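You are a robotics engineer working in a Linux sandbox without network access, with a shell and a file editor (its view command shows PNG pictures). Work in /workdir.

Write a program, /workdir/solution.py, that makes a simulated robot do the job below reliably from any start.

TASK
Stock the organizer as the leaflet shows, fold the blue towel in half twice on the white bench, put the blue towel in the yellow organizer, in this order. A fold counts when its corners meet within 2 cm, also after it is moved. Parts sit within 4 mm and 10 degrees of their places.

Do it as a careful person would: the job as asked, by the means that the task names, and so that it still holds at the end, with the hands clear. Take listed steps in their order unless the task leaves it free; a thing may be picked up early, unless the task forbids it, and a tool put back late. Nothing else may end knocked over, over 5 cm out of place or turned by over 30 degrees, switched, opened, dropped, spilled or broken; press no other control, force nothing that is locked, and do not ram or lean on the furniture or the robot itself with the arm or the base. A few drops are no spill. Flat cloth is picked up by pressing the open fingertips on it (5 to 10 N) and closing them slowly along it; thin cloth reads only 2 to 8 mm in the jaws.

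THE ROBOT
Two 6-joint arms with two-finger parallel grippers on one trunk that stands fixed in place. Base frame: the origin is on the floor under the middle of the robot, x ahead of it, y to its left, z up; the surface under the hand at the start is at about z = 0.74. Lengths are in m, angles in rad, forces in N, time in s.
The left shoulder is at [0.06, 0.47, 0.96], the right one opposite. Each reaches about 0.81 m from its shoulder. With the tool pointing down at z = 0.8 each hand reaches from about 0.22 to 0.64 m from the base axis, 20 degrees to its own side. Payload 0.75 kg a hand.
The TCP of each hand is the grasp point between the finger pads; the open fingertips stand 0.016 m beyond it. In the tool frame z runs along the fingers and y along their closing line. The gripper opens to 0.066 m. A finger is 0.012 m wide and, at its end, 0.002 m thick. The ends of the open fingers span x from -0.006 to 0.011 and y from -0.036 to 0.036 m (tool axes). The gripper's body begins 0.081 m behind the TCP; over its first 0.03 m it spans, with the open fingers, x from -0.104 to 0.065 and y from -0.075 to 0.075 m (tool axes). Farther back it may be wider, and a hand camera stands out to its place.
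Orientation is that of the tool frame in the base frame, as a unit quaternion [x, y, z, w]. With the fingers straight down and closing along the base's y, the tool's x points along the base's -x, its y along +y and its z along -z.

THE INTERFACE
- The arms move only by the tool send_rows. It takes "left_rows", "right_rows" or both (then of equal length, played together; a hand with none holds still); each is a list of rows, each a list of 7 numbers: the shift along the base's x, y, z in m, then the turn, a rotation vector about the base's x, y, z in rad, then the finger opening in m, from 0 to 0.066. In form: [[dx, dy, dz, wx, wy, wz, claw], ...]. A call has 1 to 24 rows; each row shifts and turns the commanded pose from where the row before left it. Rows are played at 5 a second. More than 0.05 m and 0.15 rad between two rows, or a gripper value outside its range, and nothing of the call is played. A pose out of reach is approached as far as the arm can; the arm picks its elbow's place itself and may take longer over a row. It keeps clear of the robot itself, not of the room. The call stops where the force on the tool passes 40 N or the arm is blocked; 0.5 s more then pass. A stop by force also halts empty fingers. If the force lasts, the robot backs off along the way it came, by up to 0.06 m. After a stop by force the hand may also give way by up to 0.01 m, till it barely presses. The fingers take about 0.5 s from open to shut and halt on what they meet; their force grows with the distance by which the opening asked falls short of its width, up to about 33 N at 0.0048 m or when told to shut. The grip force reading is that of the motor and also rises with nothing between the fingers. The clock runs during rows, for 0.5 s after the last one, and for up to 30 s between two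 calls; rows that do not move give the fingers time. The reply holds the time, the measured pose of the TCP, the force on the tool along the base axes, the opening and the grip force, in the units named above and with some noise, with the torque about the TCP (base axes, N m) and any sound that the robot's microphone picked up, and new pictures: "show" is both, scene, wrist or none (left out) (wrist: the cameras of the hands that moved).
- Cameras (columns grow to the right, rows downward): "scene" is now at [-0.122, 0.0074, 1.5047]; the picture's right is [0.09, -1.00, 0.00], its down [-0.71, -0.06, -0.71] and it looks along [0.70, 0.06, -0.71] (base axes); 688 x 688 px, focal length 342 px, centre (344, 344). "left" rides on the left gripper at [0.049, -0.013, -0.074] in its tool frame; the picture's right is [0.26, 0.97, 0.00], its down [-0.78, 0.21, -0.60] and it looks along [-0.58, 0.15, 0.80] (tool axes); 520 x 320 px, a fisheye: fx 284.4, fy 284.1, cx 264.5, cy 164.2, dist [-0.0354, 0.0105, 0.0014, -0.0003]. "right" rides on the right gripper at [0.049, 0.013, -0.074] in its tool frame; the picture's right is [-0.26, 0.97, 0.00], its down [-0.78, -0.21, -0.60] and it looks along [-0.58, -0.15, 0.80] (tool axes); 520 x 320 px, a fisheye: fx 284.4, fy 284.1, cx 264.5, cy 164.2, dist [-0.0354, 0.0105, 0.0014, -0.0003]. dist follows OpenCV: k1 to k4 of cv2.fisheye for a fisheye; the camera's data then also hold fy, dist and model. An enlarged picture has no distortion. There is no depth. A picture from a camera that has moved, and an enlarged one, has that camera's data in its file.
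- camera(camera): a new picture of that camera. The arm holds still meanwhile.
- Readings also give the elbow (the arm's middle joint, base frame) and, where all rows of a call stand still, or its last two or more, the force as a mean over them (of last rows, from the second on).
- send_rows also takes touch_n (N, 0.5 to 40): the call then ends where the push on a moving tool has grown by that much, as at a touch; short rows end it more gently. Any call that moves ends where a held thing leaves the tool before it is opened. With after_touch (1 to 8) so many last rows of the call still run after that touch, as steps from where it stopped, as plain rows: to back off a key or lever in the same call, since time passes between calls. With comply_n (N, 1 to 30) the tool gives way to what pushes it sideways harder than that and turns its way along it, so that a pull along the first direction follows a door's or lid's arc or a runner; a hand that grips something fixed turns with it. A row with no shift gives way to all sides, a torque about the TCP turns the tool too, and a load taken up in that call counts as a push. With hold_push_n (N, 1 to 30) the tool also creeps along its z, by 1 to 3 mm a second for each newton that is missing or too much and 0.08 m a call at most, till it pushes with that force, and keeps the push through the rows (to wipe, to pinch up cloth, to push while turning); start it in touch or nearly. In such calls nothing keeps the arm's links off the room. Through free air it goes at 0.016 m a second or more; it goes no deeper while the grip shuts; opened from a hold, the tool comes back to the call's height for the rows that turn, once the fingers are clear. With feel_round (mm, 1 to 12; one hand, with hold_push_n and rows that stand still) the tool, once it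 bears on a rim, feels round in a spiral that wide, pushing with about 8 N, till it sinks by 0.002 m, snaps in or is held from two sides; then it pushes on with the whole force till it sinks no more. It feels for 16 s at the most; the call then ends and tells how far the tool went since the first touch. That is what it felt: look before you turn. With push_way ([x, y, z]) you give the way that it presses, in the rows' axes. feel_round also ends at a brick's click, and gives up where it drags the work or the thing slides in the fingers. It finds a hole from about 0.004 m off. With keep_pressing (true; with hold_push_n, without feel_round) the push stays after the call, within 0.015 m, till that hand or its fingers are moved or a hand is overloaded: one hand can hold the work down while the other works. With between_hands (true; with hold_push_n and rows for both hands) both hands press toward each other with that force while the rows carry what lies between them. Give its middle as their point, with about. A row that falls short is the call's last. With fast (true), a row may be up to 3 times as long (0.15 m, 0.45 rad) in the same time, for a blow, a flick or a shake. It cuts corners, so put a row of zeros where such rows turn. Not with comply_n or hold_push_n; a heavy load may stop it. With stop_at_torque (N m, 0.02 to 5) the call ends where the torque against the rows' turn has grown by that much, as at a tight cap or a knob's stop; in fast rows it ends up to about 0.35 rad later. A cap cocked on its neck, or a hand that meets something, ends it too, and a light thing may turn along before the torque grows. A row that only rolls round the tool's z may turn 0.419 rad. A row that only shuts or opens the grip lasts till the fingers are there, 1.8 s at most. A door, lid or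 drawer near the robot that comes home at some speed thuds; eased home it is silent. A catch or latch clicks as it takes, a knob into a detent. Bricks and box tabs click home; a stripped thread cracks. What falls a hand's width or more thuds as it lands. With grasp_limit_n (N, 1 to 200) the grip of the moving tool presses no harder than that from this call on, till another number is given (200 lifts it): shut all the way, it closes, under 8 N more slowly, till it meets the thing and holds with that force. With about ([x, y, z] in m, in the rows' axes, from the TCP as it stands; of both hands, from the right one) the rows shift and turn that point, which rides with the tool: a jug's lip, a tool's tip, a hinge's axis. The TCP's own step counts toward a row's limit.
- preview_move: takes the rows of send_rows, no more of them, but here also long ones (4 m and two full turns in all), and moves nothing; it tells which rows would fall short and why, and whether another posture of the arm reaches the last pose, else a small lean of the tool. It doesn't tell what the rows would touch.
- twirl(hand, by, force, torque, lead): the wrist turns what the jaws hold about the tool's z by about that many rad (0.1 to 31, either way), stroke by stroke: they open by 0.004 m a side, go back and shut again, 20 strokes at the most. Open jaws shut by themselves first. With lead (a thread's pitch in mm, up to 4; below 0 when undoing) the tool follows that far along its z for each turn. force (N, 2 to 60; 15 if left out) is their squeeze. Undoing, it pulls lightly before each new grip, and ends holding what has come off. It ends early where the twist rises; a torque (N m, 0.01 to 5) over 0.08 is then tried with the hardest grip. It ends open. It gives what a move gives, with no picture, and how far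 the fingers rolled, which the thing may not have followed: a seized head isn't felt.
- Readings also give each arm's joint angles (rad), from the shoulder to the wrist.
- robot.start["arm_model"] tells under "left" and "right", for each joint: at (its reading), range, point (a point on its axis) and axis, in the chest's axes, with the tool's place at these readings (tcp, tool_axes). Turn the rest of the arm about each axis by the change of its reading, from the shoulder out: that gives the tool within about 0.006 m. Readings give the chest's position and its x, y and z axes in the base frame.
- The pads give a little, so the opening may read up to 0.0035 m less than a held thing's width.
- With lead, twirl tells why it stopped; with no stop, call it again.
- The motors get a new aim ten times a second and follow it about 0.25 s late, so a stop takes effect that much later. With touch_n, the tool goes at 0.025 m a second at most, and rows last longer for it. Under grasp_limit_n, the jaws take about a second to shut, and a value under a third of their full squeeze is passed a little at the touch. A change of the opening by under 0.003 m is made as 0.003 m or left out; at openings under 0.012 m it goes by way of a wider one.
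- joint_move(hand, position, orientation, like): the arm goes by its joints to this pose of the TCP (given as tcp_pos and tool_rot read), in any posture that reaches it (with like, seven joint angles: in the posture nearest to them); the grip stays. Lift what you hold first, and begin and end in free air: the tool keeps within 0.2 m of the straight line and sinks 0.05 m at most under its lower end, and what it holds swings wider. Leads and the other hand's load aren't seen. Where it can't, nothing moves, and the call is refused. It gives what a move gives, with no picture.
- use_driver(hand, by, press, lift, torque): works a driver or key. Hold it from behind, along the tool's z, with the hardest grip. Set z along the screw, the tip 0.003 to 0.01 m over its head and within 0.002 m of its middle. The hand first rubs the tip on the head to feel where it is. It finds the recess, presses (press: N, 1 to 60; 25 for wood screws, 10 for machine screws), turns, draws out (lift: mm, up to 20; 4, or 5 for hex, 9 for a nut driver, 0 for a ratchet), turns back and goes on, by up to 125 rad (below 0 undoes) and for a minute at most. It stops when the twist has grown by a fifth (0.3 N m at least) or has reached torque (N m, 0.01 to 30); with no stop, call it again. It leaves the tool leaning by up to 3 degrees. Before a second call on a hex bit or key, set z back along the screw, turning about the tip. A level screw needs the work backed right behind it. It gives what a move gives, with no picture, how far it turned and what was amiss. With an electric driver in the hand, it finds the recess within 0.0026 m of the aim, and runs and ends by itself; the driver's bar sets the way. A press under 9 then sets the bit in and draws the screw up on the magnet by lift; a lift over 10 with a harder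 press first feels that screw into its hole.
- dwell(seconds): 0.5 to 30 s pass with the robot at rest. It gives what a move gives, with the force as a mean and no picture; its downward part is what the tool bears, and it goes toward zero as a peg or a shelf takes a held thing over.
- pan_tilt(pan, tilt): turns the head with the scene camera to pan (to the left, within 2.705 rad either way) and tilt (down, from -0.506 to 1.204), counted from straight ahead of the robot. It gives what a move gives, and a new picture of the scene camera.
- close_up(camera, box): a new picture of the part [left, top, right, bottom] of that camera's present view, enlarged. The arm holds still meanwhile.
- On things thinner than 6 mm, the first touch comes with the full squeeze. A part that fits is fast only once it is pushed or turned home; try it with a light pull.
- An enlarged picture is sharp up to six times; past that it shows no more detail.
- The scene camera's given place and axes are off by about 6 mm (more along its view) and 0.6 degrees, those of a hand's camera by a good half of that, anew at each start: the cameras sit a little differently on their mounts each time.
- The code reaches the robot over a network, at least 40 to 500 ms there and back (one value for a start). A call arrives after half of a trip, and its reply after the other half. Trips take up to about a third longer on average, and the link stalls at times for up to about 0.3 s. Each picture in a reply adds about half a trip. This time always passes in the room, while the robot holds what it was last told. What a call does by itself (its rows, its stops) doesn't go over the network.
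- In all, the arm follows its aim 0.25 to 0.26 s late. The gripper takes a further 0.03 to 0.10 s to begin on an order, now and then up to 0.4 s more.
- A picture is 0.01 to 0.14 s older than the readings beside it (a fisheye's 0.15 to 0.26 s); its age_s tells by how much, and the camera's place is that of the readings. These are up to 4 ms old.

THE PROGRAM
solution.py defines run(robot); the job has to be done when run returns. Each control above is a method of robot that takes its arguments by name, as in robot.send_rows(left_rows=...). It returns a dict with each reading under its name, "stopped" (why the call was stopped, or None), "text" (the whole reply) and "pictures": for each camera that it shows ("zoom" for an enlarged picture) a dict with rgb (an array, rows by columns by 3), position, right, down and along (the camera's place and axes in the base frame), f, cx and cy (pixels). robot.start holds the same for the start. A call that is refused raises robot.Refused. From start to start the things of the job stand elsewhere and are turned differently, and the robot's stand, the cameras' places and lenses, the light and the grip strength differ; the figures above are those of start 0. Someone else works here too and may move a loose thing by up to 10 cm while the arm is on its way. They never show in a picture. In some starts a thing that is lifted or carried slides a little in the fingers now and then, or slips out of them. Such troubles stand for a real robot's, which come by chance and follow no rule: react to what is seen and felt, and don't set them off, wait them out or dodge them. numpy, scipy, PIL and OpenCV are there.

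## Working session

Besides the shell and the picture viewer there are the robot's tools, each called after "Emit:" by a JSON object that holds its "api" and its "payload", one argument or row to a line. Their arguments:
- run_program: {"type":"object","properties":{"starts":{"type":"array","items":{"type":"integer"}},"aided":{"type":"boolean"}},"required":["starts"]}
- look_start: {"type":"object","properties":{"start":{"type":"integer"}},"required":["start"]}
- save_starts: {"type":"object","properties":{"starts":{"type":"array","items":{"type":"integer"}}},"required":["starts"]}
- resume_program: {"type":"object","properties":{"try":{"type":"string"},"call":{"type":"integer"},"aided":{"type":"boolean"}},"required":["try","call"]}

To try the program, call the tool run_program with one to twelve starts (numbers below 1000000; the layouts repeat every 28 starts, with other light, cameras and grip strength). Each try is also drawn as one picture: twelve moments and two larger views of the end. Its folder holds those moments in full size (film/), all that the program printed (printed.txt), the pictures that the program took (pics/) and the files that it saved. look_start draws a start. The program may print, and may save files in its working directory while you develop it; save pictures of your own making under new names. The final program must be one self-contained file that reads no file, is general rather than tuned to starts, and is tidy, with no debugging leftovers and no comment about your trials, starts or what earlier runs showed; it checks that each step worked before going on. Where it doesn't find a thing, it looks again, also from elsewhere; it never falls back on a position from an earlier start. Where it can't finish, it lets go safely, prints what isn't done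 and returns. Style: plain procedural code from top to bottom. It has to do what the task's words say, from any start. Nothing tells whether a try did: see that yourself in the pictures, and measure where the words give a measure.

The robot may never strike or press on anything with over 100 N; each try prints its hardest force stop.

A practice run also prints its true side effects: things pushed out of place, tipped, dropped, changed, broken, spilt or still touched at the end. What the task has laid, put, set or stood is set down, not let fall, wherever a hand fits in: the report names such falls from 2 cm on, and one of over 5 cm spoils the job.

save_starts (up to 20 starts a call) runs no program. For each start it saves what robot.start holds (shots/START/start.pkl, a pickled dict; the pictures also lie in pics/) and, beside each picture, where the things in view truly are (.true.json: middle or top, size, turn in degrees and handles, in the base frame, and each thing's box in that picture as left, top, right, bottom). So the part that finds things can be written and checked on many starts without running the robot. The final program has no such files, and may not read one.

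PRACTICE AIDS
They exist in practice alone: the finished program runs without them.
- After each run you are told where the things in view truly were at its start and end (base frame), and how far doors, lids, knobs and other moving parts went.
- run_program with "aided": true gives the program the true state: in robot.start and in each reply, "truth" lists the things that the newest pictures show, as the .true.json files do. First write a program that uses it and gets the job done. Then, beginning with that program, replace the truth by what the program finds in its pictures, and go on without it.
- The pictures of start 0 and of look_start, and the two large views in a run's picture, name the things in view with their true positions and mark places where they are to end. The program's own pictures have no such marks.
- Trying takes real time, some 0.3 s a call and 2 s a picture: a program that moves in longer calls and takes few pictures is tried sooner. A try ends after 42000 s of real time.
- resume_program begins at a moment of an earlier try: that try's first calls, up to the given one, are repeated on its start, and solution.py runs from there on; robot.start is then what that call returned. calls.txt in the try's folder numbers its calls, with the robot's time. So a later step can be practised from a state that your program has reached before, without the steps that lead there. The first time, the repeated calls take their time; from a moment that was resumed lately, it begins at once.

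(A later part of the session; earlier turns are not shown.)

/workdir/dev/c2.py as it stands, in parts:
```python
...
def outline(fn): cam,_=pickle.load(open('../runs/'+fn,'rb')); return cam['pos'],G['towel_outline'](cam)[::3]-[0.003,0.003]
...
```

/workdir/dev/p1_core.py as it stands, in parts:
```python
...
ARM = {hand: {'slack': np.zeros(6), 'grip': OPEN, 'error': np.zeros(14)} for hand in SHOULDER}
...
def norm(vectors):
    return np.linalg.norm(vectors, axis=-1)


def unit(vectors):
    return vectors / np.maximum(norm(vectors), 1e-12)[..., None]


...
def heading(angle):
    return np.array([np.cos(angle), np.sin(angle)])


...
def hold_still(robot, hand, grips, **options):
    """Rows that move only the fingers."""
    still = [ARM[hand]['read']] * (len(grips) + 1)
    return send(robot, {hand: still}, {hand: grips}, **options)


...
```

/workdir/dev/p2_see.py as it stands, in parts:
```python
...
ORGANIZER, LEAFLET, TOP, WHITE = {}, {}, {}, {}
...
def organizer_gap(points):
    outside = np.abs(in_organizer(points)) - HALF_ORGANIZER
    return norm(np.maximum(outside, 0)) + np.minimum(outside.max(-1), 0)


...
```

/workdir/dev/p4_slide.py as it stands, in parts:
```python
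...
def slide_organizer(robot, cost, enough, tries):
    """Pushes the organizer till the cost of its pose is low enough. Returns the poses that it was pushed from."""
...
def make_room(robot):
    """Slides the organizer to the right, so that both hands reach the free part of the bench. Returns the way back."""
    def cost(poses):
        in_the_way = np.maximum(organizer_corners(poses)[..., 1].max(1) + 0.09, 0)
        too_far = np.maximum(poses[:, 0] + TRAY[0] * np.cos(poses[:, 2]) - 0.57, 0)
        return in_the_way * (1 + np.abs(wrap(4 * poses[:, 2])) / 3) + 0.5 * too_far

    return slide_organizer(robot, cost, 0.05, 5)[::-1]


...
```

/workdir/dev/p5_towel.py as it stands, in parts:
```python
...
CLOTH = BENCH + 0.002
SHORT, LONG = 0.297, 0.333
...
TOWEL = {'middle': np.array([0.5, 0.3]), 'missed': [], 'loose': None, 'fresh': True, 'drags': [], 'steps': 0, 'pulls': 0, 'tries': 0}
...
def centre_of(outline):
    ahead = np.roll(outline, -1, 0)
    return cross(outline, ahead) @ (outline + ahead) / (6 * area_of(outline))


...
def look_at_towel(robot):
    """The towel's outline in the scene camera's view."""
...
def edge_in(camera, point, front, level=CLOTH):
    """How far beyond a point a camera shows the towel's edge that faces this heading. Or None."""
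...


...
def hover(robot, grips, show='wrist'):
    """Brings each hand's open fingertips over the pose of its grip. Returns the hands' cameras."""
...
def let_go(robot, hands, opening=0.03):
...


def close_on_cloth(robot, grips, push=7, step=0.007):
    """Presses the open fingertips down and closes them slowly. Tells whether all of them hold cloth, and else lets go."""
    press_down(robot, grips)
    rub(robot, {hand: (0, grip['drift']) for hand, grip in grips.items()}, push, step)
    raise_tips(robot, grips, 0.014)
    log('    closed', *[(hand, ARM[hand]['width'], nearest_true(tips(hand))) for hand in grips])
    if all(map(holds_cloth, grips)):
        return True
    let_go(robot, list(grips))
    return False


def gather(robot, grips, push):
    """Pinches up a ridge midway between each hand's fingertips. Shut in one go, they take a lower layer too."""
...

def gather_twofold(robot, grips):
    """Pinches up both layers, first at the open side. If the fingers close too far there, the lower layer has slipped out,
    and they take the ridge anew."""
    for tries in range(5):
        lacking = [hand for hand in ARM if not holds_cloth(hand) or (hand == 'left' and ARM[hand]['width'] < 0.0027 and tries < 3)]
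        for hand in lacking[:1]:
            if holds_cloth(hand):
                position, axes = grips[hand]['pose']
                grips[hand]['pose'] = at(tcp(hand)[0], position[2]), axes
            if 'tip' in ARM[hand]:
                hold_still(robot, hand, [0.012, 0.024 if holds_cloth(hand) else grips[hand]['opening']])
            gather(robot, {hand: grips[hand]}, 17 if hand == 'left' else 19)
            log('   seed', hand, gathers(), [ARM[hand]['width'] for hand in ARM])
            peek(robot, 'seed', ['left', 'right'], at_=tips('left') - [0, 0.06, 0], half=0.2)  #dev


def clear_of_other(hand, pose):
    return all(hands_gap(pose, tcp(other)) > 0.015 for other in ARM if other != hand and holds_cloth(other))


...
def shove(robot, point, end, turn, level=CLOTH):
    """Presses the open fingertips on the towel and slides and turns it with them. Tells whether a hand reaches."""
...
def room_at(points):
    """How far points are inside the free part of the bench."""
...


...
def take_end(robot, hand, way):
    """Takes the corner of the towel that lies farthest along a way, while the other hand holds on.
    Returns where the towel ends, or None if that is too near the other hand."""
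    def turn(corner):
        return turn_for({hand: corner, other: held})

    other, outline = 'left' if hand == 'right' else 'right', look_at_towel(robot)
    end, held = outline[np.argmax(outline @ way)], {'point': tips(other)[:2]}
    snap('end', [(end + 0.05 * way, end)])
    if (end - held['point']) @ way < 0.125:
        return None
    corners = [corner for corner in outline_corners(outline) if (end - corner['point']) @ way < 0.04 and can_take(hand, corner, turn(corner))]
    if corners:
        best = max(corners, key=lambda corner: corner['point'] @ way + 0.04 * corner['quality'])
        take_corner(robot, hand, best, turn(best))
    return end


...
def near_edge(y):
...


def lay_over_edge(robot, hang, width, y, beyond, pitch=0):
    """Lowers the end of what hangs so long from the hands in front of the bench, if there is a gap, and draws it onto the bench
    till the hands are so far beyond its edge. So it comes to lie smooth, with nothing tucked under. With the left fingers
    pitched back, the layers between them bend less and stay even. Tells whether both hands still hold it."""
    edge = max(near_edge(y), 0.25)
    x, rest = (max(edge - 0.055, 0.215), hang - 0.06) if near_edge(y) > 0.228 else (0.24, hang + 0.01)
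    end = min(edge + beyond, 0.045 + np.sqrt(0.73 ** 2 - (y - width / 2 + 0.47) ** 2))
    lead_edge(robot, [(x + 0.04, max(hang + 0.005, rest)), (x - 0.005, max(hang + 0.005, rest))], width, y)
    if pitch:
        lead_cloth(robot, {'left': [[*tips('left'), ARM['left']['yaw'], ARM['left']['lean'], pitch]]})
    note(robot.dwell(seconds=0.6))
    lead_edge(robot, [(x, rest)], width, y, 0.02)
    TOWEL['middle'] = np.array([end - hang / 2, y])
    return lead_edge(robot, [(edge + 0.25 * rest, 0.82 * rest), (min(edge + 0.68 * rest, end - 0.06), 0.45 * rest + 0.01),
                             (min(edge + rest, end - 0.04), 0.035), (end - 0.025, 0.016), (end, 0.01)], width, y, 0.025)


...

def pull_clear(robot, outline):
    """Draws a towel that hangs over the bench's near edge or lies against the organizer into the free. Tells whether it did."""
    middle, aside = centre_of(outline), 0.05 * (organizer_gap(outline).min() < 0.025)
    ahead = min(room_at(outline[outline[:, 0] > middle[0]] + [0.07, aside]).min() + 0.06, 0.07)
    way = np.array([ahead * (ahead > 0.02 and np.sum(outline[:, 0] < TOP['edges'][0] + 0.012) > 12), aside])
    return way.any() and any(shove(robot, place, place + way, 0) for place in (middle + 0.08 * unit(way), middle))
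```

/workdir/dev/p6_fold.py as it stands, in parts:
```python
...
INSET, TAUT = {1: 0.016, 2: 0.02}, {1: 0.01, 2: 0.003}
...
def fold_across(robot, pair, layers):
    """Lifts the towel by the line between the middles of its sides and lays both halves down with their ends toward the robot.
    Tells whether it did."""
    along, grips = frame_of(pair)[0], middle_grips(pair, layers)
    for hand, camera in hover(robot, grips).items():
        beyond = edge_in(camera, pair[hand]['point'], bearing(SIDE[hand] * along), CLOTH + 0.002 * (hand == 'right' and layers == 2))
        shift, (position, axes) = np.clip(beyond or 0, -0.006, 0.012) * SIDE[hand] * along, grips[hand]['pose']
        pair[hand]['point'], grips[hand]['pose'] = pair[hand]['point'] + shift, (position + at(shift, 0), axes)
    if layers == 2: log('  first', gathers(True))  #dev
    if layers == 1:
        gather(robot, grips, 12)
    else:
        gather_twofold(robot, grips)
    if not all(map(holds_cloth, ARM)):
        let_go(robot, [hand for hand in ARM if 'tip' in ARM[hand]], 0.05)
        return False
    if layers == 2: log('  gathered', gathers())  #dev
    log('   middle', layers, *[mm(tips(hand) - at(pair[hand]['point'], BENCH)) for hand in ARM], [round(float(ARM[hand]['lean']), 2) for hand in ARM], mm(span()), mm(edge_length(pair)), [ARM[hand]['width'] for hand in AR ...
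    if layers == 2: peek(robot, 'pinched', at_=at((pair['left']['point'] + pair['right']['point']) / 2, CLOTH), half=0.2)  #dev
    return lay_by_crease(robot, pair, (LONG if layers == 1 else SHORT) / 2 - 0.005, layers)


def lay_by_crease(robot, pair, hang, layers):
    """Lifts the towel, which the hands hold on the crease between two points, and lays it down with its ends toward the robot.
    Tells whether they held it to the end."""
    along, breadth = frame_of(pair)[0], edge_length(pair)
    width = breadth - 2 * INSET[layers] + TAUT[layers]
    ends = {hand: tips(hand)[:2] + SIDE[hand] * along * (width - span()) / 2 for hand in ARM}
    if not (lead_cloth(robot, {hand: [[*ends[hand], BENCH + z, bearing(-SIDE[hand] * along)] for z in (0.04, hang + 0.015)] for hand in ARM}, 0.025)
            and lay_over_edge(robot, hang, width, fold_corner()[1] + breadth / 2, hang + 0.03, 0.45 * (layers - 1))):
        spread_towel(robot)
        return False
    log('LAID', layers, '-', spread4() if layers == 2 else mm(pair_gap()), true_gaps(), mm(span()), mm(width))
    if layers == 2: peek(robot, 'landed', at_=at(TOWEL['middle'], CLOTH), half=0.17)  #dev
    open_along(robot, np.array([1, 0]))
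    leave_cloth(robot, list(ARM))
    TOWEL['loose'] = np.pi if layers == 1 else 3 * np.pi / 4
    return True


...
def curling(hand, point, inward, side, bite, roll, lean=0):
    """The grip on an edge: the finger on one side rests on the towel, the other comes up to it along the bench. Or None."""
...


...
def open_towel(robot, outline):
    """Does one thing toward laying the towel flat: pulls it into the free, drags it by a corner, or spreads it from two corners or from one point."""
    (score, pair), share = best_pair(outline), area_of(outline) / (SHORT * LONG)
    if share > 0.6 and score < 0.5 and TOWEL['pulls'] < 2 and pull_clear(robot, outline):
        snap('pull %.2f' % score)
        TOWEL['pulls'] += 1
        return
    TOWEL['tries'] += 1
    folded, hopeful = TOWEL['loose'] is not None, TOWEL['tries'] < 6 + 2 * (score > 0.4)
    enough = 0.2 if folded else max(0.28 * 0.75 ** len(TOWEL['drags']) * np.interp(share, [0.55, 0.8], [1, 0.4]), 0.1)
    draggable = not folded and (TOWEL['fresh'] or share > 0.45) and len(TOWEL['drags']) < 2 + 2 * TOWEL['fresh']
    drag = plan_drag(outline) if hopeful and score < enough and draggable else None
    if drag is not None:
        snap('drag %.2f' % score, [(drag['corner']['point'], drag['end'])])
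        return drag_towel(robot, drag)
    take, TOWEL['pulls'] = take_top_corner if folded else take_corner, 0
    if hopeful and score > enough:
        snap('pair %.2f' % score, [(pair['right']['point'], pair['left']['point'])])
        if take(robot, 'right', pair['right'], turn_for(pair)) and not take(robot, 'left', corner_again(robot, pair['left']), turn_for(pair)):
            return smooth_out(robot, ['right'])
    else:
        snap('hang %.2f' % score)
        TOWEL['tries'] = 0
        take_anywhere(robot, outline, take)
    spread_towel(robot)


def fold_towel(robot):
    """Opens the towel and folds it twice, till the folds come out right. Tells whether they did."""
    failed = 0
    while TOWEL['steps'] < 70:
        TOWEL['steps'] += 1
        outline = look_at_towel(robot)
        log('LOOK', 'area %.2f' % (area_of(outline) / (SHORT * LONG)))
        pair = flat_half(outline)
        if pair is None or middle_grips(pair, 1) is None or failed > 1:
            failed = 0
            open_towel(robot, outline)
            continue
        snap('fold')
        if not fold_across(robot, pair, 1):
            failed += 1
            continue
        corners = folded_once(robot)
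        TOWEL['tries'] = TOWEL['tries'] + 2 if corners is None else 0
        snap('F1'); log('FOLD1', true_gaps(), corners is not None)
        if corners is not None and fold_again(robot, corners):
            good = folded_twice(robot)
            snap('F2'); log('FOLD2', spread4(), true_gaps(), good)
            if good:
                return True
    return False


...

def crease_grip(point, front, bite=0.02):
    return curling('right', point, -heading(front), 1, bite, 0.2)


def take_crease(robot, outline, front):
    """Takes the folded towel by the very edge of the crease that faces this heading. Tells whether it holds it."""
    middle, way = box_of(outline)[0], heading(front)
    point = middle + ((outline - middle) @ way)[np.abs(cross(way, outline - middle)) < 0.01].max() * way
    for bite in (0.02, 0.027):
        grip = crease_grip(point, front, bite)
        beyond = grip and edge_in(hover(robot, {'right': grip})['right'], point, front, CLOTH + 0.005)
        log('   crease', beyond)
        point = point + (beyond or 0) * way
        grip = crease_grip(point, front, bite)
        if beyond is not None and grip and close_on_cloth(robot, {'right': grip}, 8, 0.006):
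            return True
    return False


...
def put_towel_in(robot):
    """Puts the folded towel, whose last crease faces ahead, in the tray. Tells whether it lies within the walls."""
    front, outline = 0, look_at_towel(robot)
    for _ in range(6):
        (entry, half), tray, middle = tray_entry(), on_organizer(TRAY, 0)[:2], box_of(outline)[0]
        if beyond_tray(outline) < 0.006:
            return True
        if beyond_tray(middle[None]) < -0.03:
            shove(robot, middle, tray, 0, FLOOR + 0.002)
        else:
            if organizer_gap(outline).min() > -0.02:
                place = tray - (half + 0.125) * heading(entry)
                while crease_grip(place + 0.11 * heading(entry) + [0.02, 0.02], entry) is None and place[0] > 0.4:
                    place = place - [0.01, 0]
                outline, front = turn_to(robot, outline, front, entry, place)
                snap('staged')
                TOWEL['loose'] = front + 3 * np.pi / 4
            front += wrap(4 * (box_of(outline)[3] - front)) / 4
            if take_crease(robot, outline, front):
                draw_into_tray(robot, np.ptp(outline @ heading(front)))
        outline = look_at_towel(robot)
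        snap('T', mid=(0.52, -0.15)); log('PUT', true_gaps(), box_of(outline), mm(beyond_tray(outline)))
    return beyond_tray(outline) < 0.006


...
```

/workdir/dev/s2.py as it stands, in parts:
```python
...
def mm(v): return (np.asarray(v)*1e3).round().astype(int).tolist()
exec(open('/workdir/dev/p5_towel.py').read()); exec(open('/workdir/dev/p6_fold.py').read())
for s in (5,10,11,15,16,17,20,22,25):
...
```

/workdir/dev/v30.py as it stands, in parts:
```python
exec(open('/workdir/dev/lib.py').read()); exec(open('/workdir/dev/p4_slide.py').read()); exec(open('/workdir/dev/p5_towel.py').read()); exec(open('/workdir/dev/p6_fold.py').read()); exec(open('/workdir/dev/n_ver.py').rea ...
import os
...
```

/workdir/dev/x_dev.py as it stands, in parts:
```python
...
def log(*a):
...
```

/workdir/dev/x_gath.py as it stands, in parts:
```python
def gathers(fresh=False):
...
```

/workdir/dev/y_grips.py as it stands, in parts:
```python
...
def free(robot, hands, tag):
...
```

```bash
cd /workdir; cp dev/p5_towel.py dev/old_p5_120.py; cp dev/p6_fold.py dev/old_p6_120.py; python3 - <<'EOF'
def rep(fn, *pairs):
    s = open(fn).read()
    for a, b in pairs:
        assert s.count(a) == 1, (fn, a, s.count(a))
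        s = s.replace(a, b)
    open(fn, 'w').write(s)
s = open('dev/p5_towel.py').read()
a = s.index("def gather_twofold"); b = s.index("def clear_of_other")
s = s[:a] + '''def gather_twofold(robot, hand, grip, push):
    """Pinches up both layers, once more if the fingers close too far. Tells whether they hold enough."""
    for again in (False, True):
        if again:
            hold_still(robot, hand, [0.012, grip['opening']])
        gather(robot, {hand: grip}, push)
        log('   seed', hand, gathers(), [ARM[hand]['width'] for hand in ARM])
        if ARM[hand]['width'] > 0.0017:
            return True
    return False


''' + s[b:]
a = s.index("def pull_clear")
s = s[:a] + '''def pull_clear(robot, outline):
    """Draws a towel that hangs over the bench's near edge or lies close to the organizer into the free. Tells whether it did."""
    middle, gap = centre_of(outline), organizer_gap(outline).min()
    aside, hanging = 0.06 - max(gap, 0.01) if gap < 0.035 else 0, np.sum(outline[:, 0] < TOP['edges'][0] + 0.012) > 12
    ahead = min(room_at(outline[outline[:, 0] > middle[0]] + [0.07, aside]).min() + 0.06, 0.07, LONG + 0.035 - np.ptp(outline[:, 0]))
    way = np.array([ahead * (ahead > 0.02 and hanging), aside])
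    return way.any() and any(shove(robot, place, place + way, 0) for place in (middle + 0.08 * unit(way), middle))
'''
open('dev/p5_towel.py', 'w').write(s)
rep('dev/p5_towel.py', ("    if (end - held['point']) @ way < 0.125:\n", "    if norm(end - held['point']) < 0.14:\n"))
rep('dev/p6_fold.py',
 ("""    if layers == 1:
        gather(robot, grips, 12)
    else:
        gather_twofold(robot, grips)
""", """    if layers == 1:
        gather(robot, grips, 12)
    elif gather_twofold(robot, 'left', grips['left'], 17):
        gather_twofold(robot, 'right', grips['right'], 19)
"""),
 ("""    width = breadth - 2 * INSET[layers] + TAUT[layers]
""", """    width = breadth - 2 * INSET[layers] + TAUT[layers]
    beyond = hang + (0.12 if layers == 1 and not gap_in_front() else 0.03)
"""),
 ("breadth / 2, hang + 0.03, 0.45", "breadth / 2, beyond, 0.45"),
 ("""def crease_grip(point, front, bite=0.02):
    return curling('right', point, -heading(front), 1, bite, 0.2)
""", """def crease_grip(point, front, bite=0.02, roll=0.2):
    return curling('right', point, -heading(front), 1, bite, roll)
"""),
 ('''def take_crease(robot, outline, front):
    """Takes the folded towel by the very edge of the crease that faces this heading. Tells whether it holds it."""
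''', '''def take_crease(robot, outline, front, bite, roll):
    """Takes the folded towel by the very edge of the crease that faces this heading. Tells whether it holds it."""
'''),
 ("""    for bite in (0.02, 0.027):
        grip = crease_grip(point, front, bite)
        beyond = grip and edge_in(hover(robot, {'right': grip})['right'], point, front, CLOTH + 0.005)
        log('   crease', beyond)
        point = point + (beyond or 0) * way
        grip = crease_grip(point, front, bite)
        if beyond is not None and grip and close_on_cloth(robot, {'right': grip}, 8, 0.006):
            return True
    return False
""", """    grip = crease_grip(point, front, bite, roll)
    beyond = grip and edge_in(hover(robot, {'right': grip})['right'], point, front, CLOTH + 0.005)
    log('   crease', beyond, bite, roll)
    grip = None if beyond is None else crease_grip(point + beyond * way, front, bite, roll)
    return grip is not None and close_on_cloth(robot, {'right': grip}, 8, 0.006, 0.002)
"""),
 ("""    front, outline = 0, look_at_towel(robot)
    for _ in range(6):
""", """    front, outline = 0, look_at_towel(robot)
    for bite, roll in ((0.02, 0.2), (0.024, 0.12), (0.028, 0.06), (0.028, 0.02)) * 2:
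"""),
 ("if take_crease(robot, outline, front):", "if take_crease(robot, outline, front, bite, roll):"),
 ("if share > 0.6 and score < 0.5 and TOWEL['pulls'] < 2", "if share > 0.6 and score < 0.5 and TOWEL['pulls'] < 2"),
 ("""        if not fold_across(robot, pair, 1):
            failed += 1
            continue
""", """        if not fold_across(robot, pair, 1):
            failed += 1
            if failed == 1:
                pull_clear(robot, look_at_towel(robot))
            continue
"""),
)
rep('dev/p5_towel.py',
 ('''def close_on_cloth(robot, grips, push=7, step=0.007):
    """Presses the open fingertips down and closes them slowly. Tells whether all of them hold cloth, and else lets go."""''',
  '''def close_on_cloth(robot, grips, push=7, step=0.007, least=0.0008):
    """Presses the open fingertips down and closes them slowly. Tells whether all of them hold so much cloth, and else lets go."""'''),
 ("""    if all(map(holds_cloth, grips)):
        return True
    let_go(robot, list(grips))""", """    if all(ARM[hand]['width'] > least for hand in grips):
        return True
    let_go(robot, list(grips))"""),
 ("""def lay_over_edge(""", '''def gap_in_front():
    """Whether cloth can hang down between the robot and the bench."""
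    return near_edge(0.15) > 0.228


def lay_over_edge('''),
 ("if near_edge(y) > 0.228 else", "if gap_in_front() else"),
)
rep('dev/p4_slide.py', ("slide_organizer(robot, cost, 0.05, 5)[::-1]", "slide_organizer(robot, cost, 0.03, 5)[::-1]"))
EOF
cat dev/p1_core.py
```

```text
import cv2
import numpy as np
from scipy.optimize import least_squares
from scipy.spatial import cKDTree
from scipy.spatial.transform import Rotation

# ---------------------------------------------------------------- the robot and the bench

BENCH = 0.74
SHOULDER = {'left': np.array([0.06, 0.47, 0.96]), 'right': np.array([0.06, -0.47, 0.96])}
SIDE = {'left': 1, 'right': -1}
UPPER_ARM, BEND, FOREARM, HAND = np.hypot(0.0595, 0.3), np.arctan2(0.0595, 0.3), 0.3, 0.1998
REACH = 0.59                 # the farthest that the wrist is sent from the shoulder
TIP = 0.016                  # the fingertips beyond the TCP
OPEN = 0.066
DOWN = np.diag([-1.0, 1.0, -1.0])
UP = np.array([0.0, 0.0, 1.0])

# What is known of each arm (readings, friction state, calibration) and of the scene camera.
ARM = {hand: {'slack': np.zeros(6), 'grip': OPEN, 'error': np.zeros(14)} for hand in SHOULDER}
SCENE = {'error': np.zeros(6)}


class GiveUp(Exception):
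    """A step can't be finished."""


# ---------------------------------------------------------------- geometry

def rot(vector):
    return Rotation.from_rotvec(vector).as_matrix()


def rot_y(angle):
    return rot(np.multiply.outer(angle, [0, 1, 0]).reshape(-1, 3)).reshape(np.shape(angle) + (3, 3))


def rot_z(angle):
    return rot(np.multiply.outer(angle, [0, 0, 1]).reshape(-1, 3)).reshape(np.shape(angle) + (3, 3))


def norm(vectors):
    return np.linalg.norm(vectors, axis=-1)


def unit(vectors):
    return vectors / np.maximum(norm(vectors), 1e-12)[..., None]


def wrap(angle):
    return (angle + np.pi) % (2 * np.pi) - np.pi


def bearing(vector):
    return np.arctan2(vector[1], vector[0])


def heading(angle):
    return np.array([np.cos(angle), np.sin(angle)])


def at(point, z):
    return np.array([point[0], point[1], z])


def tool(yaw, tilt=0.0):
    """Fingers down, closing across the heading yaw, their tips tilted toward that heading."""
    return rot_z(yaw) @ rot_y(-tilt) @ DOWN


def turn_between(a, b):
    return Rotation.from_matrix(b @ a.T).as_rotvec()


def yaw_of(hand, pose):
    """The hand's yaw, counted so that it lies within the wrist's range round the arm's own bearing."""
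    outward = bearing(pose[0] - HAND * pose[1][:, 2] - SHOULDER[hand])
    return outward + wrap(bearing(pose[1][:, 1]) - np.pi / 2 - outward)


def line(hand, start, end, step=0.035, turn=0.13):
    """Poses between two poses, without the first, with the wrist going straight."""
    wrist, swing = start[0] - HAND * start[1][:, 2], yaw_of(hand, end) - yaw_of(hand, start)
    shift, lean = end[0] - HAND * end[1][:, 2] - wrist, turn_between(start[1], rot_z(-swing) @ end[1])
    count = max(1, int(np.ceil(max(norm(end[0] - start[0]) / step, np.hypot(swing, norm(lean)) / turn))))
    shares = np.arange(1, count + 1) / count
    turned = rot_z(swing * shares) @ rot(np.outer(shares, lean)) @ start[1]
    return list(zip(wrist + np.outer(shares, shift) + HAND * turned[..., 2], turned))


# ---------------------------------------------------------------- the arm's model

def forward(hand, q):
    upper = rot_z(q[0]) @ rot_y(q[1])
    fore = upper @ rot_y(q[2])
    axes = fore @ rot_z(q[3]) @ rot_y(q[4]) @ rot_z(q[5])
    return SHOULDER[hand] + upper @ [0.0595, 0, 0.3] + FOREARM * fore[:, 2] + HAND * axes[:, 2], axes


def inverse(hand, position, axes):
    """The joint angles for a pose, or for many."""
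    wrist = position - HAND * axes[..., 2] - SHOULDER[hand]
    fold = np.arccos(np.clip((norm(wrist) ** 2 - UPPER_ARM ** 2 - FOREARM ** 2) / (2 * UPPER_ARM * FOREARM), -1, 1))
    waist = np.arctan2(wrist[..., 1], wrist[..., 0])
    pitch = (np.arctan2(norm(wrist[..., :2]), wrist[..., 2]) + fold
             - np.arctan2(FOREARM * np.sin(fold), UPPER_ARM + FOREARM * np.cos(fold)))
    rest = np.swapaxes(rot_z(waist) @ rot_y(pitch), -1, -2) @ axes
    return np.stack([waist, pitch - fold - BEND, fold + BEND, np.arctan2(rest[..., 1, 2], rest[..., 0, 2]),
                     np.arccos(np.clip(rest[..., 2, 2], -1, 1)), np.arctan2(rest[..., 2, 1], -rest[..., 2, 0])], -1)


def reaches(hand, position, axes, reach=REACH):
    span = norm(position - HAND * axes[..., 2] - SHOULDER[hand])
    q = np.abs(inverse(hand, position, axes))
    return (0.16 < span) & (span < reach) & (q[..., 3] < 1.6) & (0.25 < q[..., 4]) & (q[..., 4] < 2.08) & (q[..., 5] < 2.9)


def joint_error(q, error):
    """How far the joints truly are from their readings: an offset each, and a sag under the arm's weight."""
    upper, fore, hand = np.sin([q[1] + BEND, q[1] + q[2], q[1] + q[2] + q[4]])
    sag = error[12:14] * [(upper + 0.7 * fore + 0.15 * hand) / 1.5 - 0.8, fore + 0.2 * hand - 1]
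    return error[:6] + [0, sag[0], sag[1], 0, 0, 0]


def true_pose(hand, read, error):
    q = inverse(hand, *read)
    return forward(hand, q + joint_error(q, error))


def read_joints(hand, pose):
    """The joint readings at which the tool truly has this pose."""
    q, error = inverse(hand, *pose), ARM[hand]['error']
    return q - joint_error(q - joint_error(q, error), error)


def lead(q, slack):
    """How far the command has to run ahead of the joints, slack being the way (-1 to 1) they last went."""
    out = UPPER_ARM * np.sin(q[1] + BEND) + FOREARM * np.sin(q[1] + q[2]) + HAND * np.sin(q[1] + q[2] + q[4])
    band = np.array([0.002, np.interp(out, [0.3, 0.4, 0.55], [0.013, 0.016, 0.02]), 0.007, 0.002, 0.002, 0.001])
    return slack * band + [0, np.interp(out, [0.35, 0.55], [0, -0.016]), 0, 0, 0, 0]


def tcp(hand):
    return true_pose(hand, ARM[hand]['read'], ARM[hand]['error'])


# ---------------------------------------------------------------- cameras

def given_camera(picture):
    camera = dict(picture, pos=np.array(picture['position']))
    camera['axes'] = np.column_stack([picture['right'], picture['down'], picture['along']])
    return camera


def scene_camera(picture, error):
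    camera = given_camera(picture)
    camera.update(pos=camera['pos'] + error[:3], axes=rot(error[3:]) @ camera['axes'])
    return camera


def hand_camera(picture, hand, read, error):
    camera = given_camera(picture)
    position, axes = true_pose(hand, read, error)
    camera.update(pos=position + axes @ ((camera['pos'] - read[0]) @ read[1] + error[6:9]),
                  axes=axes @ rot(error[9:12]) @ read[1].T @ camera['axes'])
    return camera


def lens(camera, angle):
    return 1 + sum(k * angle ** (2 * i + 2) for i, k in enumerate(camera['dist']))


def project(camera, points):
    local = (points - camera['pos']) @ camera['axes']
    if 'dist' in camera:
        radius = np.maximum(norm(local[..., :2]), 1e-9)
        angle = np.arctan2(radius, local[..., 2])
        scale = angle * lens(camera, angle) / radius
    else:
        scale = 1 / np.maximum(local[..., 2], 1e-6)
    return local[..., :2] * scale[..., None] * [camera['f'], camera.get('fy', camera['f'])] + [camera['cx'], camera['cy']]


def rays(camera, pixels):
    flat = (np.asarray(pixels) - [camera['cx'], camera['cy']]) / [camera['f'], camera.get('fy', camera['f'])]
    depth = np.ones(flat.shape[:-1])
    if 'dist' in camera:
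        angle = bent = np.maximum(norm(flat), 1e-9)
        for _ in range(6):
            angle = bent / lens(camera, angle)
        depth = bent / np.tan(angle)
    return unit(np.concatenate([flat, depth[..., None]], -1)) @ camera['axes'].T


def on_level(origin, directions, z=BENCH):
    return origin + directions * ((z - origin[2]) / np.minimum(directions[..., 2], -0.05))[..., None]


def sample(camera, points, image=None, outside=0):
    """The picture's values where these points (a grid) appear in it."""
    pixels = project(camera, points).astype(np.float32)
    return cv2.remap(camera['rgb'] if image is None else image, pixels[..., 0], pixels[..., 1], cv2.INTER_LINEAR,
                     borderValue=outside)


def level_grid(middle, half, pitch, z=BENCH):
    steps = np.arange(-half, half, pitch)
    return np.stack(np.broadcast_arrays(middle[0] + steps[:, None], middle[1] + steps[None], z), -1)


def box_around(camera, points):
    pixels = project(camera, np.asarray(points))
    size = camera['rgb'].shape[1::-1]
    low, high = np.clip(pixels.min(0), 0, np.subtract(size, 12)), np.clip(pixels.max(0), 12, size)
    return [int(low[0]), int(low[1]), int(max(high[0], low[0] + 12)), int(max(high[1], low[1] + 12))]


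def scene_zoom(robot, middle, half):
    """An enlarged picture of the scene camera round a point."""
    camera = scene_camera(SCENE['picture'], SCENE['error'])
    corners = [middle + half * (a * camera['axes'][:, 0] + b * camera['axes'][:, 1]) for a in (-1, 1) for b in (-1, 1)]
    picture = note(robot.close_up(camera='scene', box=box_around(camera, corners)))['pictures']['zoom']
    return scene_camera(picture, SCENE['error'])


def hand_view(robot, hand):
    """A picture of the hand's camera, once the arm has come to rest."""
    picture = hold_still(robot, hand, [ARM[hand]['grip']], show='wrist')['pictures'][hand]
    return hand_camera(picture, hand, ARM[hand]['read'], ARM[hand]['error'])


def mounted(camera, pose):
    """A hand's camera in the tool's axes."""
    return dict(camera, pos=(camera['pos'] - pose[0]) @ pose[1], axes=pose[1].T @ camera['axes'])


def covered(camera, clouds, margin=0):
    """The pixels that the hulls of these clouds of points cover."""
    mask = np.zeros(camera['rgb'].shape[:2], np.uint8)
    for cloud in clouds:
        cv2.fillConvexPoly(mask, cv2.convexHull(np.clip(project(camera, cloud), -2000, 3000).round().astype(np.int32)), 1)
    return cv2.dilate(mask, np.ones((2 * margin + 1,) * 2))


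# ---------------------------------------------------------------- moving

def note(reply):
    for hand, arm in ARM.items():
        if hand + '_tcp_pos' in reply:
            arm['read'] = np.array(reply[hand + '_tcp_pos']), Rotation.from_quat(reply[hand + '_tool_rot']).as_matrix()
            arm['width'] = reply[hand + '_grip_width']
            arm['force'] = np.array(reply[hand + '_wrist_force'])
    return reply


def send(robot, commands, grips, **options):
    """Plays each hand's list of command poses, the first of which is where its command stands."""
    rows = {hand: [] for hand in commands}
    for k in range(1, len(next(iter(commands.values())))):
        steps = {hand: np.r_[poses[k][0] - poses[k - 1][0], turn_between(poses[k - 1][1], poses[k][1])]
                 for hand, poses in commands.items()}
        parts = int(max(max(norm(s[:3]) / 0.049, norm(s[3:]) / 0.147) for s in steps.values()) / (3 if 'fast' in options else 1)) + 1
        if 'fast' in options and parts > 1: log('      SPLIT row', parts, [mm(s) for s in steps.values()])  #dev
        for hand, step in steps.items():
            rows[hand] += [[*map(float, step / parts), float(grips[hand][k - 1])]] * parts
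    count = len(next(iter(rows.values())))
    for first in range(0, count, 24):
        asked = {hand + '_rows': rows[hand][first:first + 24] for hand in rows}
        asked.update({name: value for name, value in options.items() if name != 'show' or first + 24 >= count})
        reply = note(robot.send_rows(**asked))
        for hand in rows:
            ARM[hand]['grip'] = asked[hand + '_rows'][-1][6]
        if reply['stopped']:
            break
    return reply


def follow(robot, paths, grip=None, **options):
    """Moves each hand through its true poses, with the command leading the joints by their friction."""
    count = max(map(len, paths.values()))
    commands, grips = {}, {}
    for hand, path in paths.items():
        arm = ARM[hand]
        q = inverse(hand, *arm['read'])
        commands[hand] = [forward(hand, q + lead(q, arm['slack']))]
        for pose in path + path[-1:] * (count - len(path)):
            before, q = q, read_joints(hand, pose)
            arm['slack'] = np.clip(arm['slack'] + (q - before) / 0.0015, -1, 1)
            commands[hand].append(forward(hand, q + lead(q, arm['slack'])))
        grips[hand] = np.broadcast_to(arm['grip'] if grip is None else grip, count)
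    return send(robot, commands, grips, **options)


def move(robot, hand, position, axes, step=0.035, **options):
    return follow(robot, {hand: line(hand, tcp(hand), (np.array(position, float), axes), step)}, **options)


def move_through(robot, hand, poses, step=0.035, **options):
    path = [tcp(hand)]
    for pose in poses:
        path += line(hand, path[-1], pose, step)
    return follow(robot, {hand: path[1:]}, **options)


def settle(robot, hand, position, axes, within=0.0015, tries=3):
    """Corrects what is left of a move."""
    for _ in range(tries):
        if norm(tcp(hand)[0] - position) < within:
            break
        move(robot, hand, position, axes)


def hold_still(robot, hand, grips, **options):
    """Rows that move only the fingers."""
    still = [ARM[hand]['read']] * (len(grips) + 1)
    return send(robot, {hand: still}, {hand: grips}, **options)


def parked(hand):
    """A pose in which the arm hides nothing of the bench from the scene camera."""
    return np.array([0.22, 0.72 * SIDE[hand], 1.02]), tool(0.7 * SIDE[hand])


# ---------------------------------------------------------------- calibration on the bench's scratches

def scratches(camera, middle, half):
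    """The scratches near a point: for each its ray in the camera's axes, then numbers for its shade and direction."""
    grid = level_grid(middle, half, 0.001)
    colour = cv2.GaussianBlur(sample(camera, grid).astype(np.float32), (0, 0), 0.8) + 1
    grey = colour.mean(2)
    bare = (np.ptp(colour, axis=2) < 0.33 * colour.max(2)) & (colour[..., 2] < 1.12 * colour[..., 0]) & (grey > 20)
    if bare.sum() < 1000:
        return np.zeros((0, 6))
    bare &= grey > 0.42 * np.percentile(grey[bare], 85)
    bare &= camera['pos'][2] - BENCH > 0.5 * norm(grid - camera['pos'])
    bare = cv2.erode(bare.astype(np.uint8), np.ones((7, 7)))
    contrast = np.log((grey + 0.5) / (cv2.medianBlur(np.clip(grey, 0, 255).astype(np.uint8), 17) + 1.0))
    found = []
    for shade, least in ((-1, 0.055), (1, 0.045)):
        count, labels, stats, _ = cv2.connectedComponentsWithStats((shade * contrast > least).astype(np.uint8))
        for label in np.flatnonzero((stats[:, 4] >= 10) & (stats[:, 4] < 250)):
            left, top, width, height = stats[label, :4]
            cells = tuple(np.add(np.nonzero(labels[top:top + height, left:left + width] == label), [[top], [left]]))
            weights = shade * contrast[cells]
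            if not bare[cells].all() or weights.max() < 1.5 * least:
                continue
            spread, ways = np.linalg.eigh(np.cov(grid[cells][:, :2].T, aweights=weights))
            if spread[0] < 0.0016 ** 2:
                ray = unit((weights @ grid[cells] / weights.sum() - camera['pos']) @ camera['axes'])
                length = min(np.sqrt(12 * spread[1]), 0.015)
                found.append([*ray, 0.05 * shade, *(0.8 * length * heading(2 * bearing(ways[:, 1])))])
    return np.array(found).reshape(-1, 6)


def laid_out(camera, marks):
    """The scratches' places on the bench, followed by their shades and directions."""
    return np.column_stack([on_level(camera['pos'], marks[:, :3] @ camera['axes'].T)[:, :2], marks[:, 3:]])


def finger_mask(pictures):
    """What stays dark in all of a hand's pictures."""
    grey = np.percentile([picture['rgb'].max(2) for picture in pictures], 70, axis=0).astype(np.float32)
    dark, light = np.percentile(grey, [12, 70])
    return cv2.GaussianBlur(grey, (0, 0), 0.6) < (dark + light) / 2


FINGER_CORNERS = np.array([[0.0072, -0.0334, TIP], [0.0072, 0.0334, TIP]])


def fingertip_pixels(camera, read, mask):
    """Where the outermost corners of the open fingers are in a hand's picture."""
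    pixels, tips = np.column_stack([columns, rows]), []
    for corner in FINGER_CORNERS:
        tip, back = project(camera, read[0] + np.array([corner, corner - [0.003, 0, 0.02]]) @ read[1].T)
        near = pixels[norm(pixels - tip) < 28]
        if len(near) < 20:
            return None
        height = near @ unit(tip - back)
        tips.append(near[height > height.max() - 0.7].mean(0))
    return np.array(tips)


def rough_error(hand, views, tree):
    """The joint offsets for the turn of the hand that lays most of its scratches on the scene camera's."""
    steps = np.radians(np.arange(-7.5, 7.6, 1.5))
    turns = Rotation.from_rotvec(np.stack(np.meshgrid(steps, steps, steps), -1).reshape(-1, 3)).as_matrix()
    score = np.zeros(len(turns))
    for picture, read, marks in views:
        camera, waist = given_camera(picture), rot_z(inverse(hand, *read)[0])
        turned = waist @ turns @ waist.T
        origins = (read[0] + turned @ (camera['pos'] - read[0]))[:, None]
        ways = np.einsum('tij,nj->tni', turned @ camera['axes'], marks[:, :3])
        places = (origins + ways * (BENCH - origins[..., 2:]) / ways[..., 2:])[..., :2]
        looks = np.broadcast_to(marks[:, 3:], (len(turns), len(marks), 3))
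        score += np.exp(-0.5 * (tree.query(np.concatenate([places, looks], -1))[0] / 0.008) ** 2).sum(1)
    read = views[0][1]
    waist = rot_z(inverse(hand, *read)[0])
    best = waist @ turns[np.argmax(score)] @ waist.T
    return np.r_[inverse(hand, read[0], best @ read[1]) - inverse(hand, *read), np.zeros(8)]


def fit_errors(scene_marks, views, tips):
    """Fits the errors of the scene camera and of both arms. Returns them, and each hand's count of matches."""
    def errors(x):
        return {'scene': x[:6], 'left': x[6:20], 'right': x[20:]}

    def mapped(x):
        return laid_out(scene_camera(SCENE['picture'], x[:6]), scene_marks)

    def seen(x):
        return np.vstack([laid_out(hand_camera(picture, hand, read, errors(x)[hand]), marks)
                          for hand in ARM for picture, read, marks in views[hand]])

    def misfit(x):
        parts = [((seen(x) - mapped(x)[nearest])[matched, :2] / 0.0012).ravel(), x / usual]
        for hand in ARM:
            if tips[hand] is not None:
                picture, read, _ = views[hand][0]
                position, axes = true_pose(hand, read, errors(x)[hand])
                corners = project(hand_camera(picture, hand, read, errors(x)[hand]), position + FINGER_CORNERS @ axes.T)
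                parts.append((corners - tips[hand]).ravel() / 0.8)
        return np.concatenate(parts)

    usual = np.r_[[0.006] * 3, [0.008] * 3, np.tile([0.05] * 6 + [0.003] * 3 + [0.005] * 3 + [0.01] * 2, 2)]
    tree = cKDTree(mapped(np.zeros(6)))
    x = np.concatenate([np.zeros(6)] + [rough_error(hand, views[hand], tree) for hand in ARM])
    for gate in (0.02, 0.014, 0.01, 0.007, 0.006, 0.005):
        gaps, nearest = cKDTree(mapped(x)).query(seen(x))
        matched = gaps < gate
        x = least_squares(misfit, x, loss='soft_l1', x_scale=usual, max_nfev=6).x
    close = norm((seen(x) - mapped(x)[nearest])[:, :2]) < 0.0015
    split = sum(len(marks) for _, _, marks in views['left'])
    return errors(x), {'left': close[:split].sum(), 'right': close[split:].sum()}


# Poses (x, y, z, yaw, tilt) from which the left and the right hand look at the bench.
SURVEY = [((0.36, 0.47, 0.93, 0.0, 0.0), (0.36, -0.36, 0.95, 0.0, 0.0)),
          ((0.52, 0.55, 0.92, 0.2, 0.0), (0.44, -0.16, 0.95, 0.8, 0.0)),
          ((0.66, 0.60, 0.92, 0.3, 0.5), (0.42, 0.03, 0.94, 0.9, 0.4)),
          ((0.76, 0.52, 0.90, 0.0, 0.7), (0.38, 0.12, 0.92, 1.5, 0.55)),
          ((0.58, 0.58, 0.93, 1.0, 0.0), (0.36, -0.02, 0.96, -0.4, 0.0)),
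          ((0.41, 0.60, 0.92, 1.2, 0.0), (0.32, -0.18, 0.94, 2.2, 0.0)),
          ((0.52, 0.38, 0.96, -0.2, -0.35), (0.50, -0.22, 0.95, 1.6, 0.0)),
          ((0.59, 0.42, 0.92, -0.8, 0.0), (0.62, -0.26, 0.95, 0.4, 0.35)),
          ((0.67, 0.36, 0.94, -0.15, 0.45), (0.66, -0.42, 0.95, 0.0, 0.5)),
          ((0.52, 0.25, 0.93, 0.8, 0.0), (0.57, -0.38, 0.95, -0.8, 0.0)),
          ((0.42, 0.12, 0.94, -0.8, 0.0), (0.50, -0.38, 0.97, 0.2, -0.35)),
          ((0.42, -0.03, 0.94, -0.9, 0.4), (0.45, -0.45, 0.95, -1.4, 0.0)),
          ((0.36, 0.30, 0.93, -1.6, 0.0), (0.38, -0.30, 0.95, 1.2, 0.0))]


def calibrate(robot):
    """Finds how far the arms and the cameras are from where they are read."""
    follow(robot, {hand: line(hand, tcp(hand), parked(hand), 0.045) for hand in ARM})
    SCENE['picture'] = note(robot.pan_tilt(pan=0.08, tilt=0.85))['pictures']['scene']
    SCENE['bench'] = [scene_zoom(robot, np.array([0.55, y, BENCH]), 0.31) for y in (0.5, 0.05, -0.38)]
    scene_marks = np.vstack([scratches(camera, (0.58, y), 0.38) for camera, y in zip(SCENE['bench'], (0.5, 0.05, -0.38))])
    views = {hand: [] for hand in ARM}
    for shift in ([0, 0, 0], [-0.03, 0.04, 0.02], [-0.05, 0, 0]):
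        for poses in SURVEY:
            goals = {hand: (np.add(pose[:3], shift), tool(*pose[3:])) for hand, pose in zip(ARM, poses)}
            follow(robot, {hand: line(hand, tcp(hand), goals[hand], 0.045) for hand in ARM})
            pictures = send(robot, {hand: [ARM[hand]['read']] * 2 for hand in ARM}, {hand: [OPEN] for hand in ARM},
                            show='wrist')['pictures']
            for hand in ARM:
                camera = given_camera(pictures[hand])
                marks = scratches(camera, camera['pos'] + 0.15 * camera['axes'][:, 2], 0.36)
                views[hand].append((pictures[hand], ARM[hand]['read'], marks))
        tips = {}
        for hand in ARM:
            ARM[hand]['fingers'] = finger_mask([view[0] for view in views[hand]])
            tips[hand] = fingertip_pixels(given_camera(views[hand][0][0]), views[hand][0][1], ARM[hand]['fingers'])
        errors, matches = fit_errors(scene_marks, views, tips)
        if min(matches.values()) >= 30:
            break
    else:
        raise GiveUp('the hands could not be located over the bench')
    SCENE['error'] = errors['scene']
    SCENE['bench'] = [scene_camera(camera, SCENE['error']) for camera in SCENE['bench']]
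    for hand in ARM:
        ARM[hand]['error'] = errors[hand]
        ARM[hand]['camera'] = mounted(hand_view(robot, hand), tcp(hand))
    return {hand: [hand_camera(picture, hand, read, errors[hand]) for picture, read, _ in views[hand]] for hand in ARM}
```

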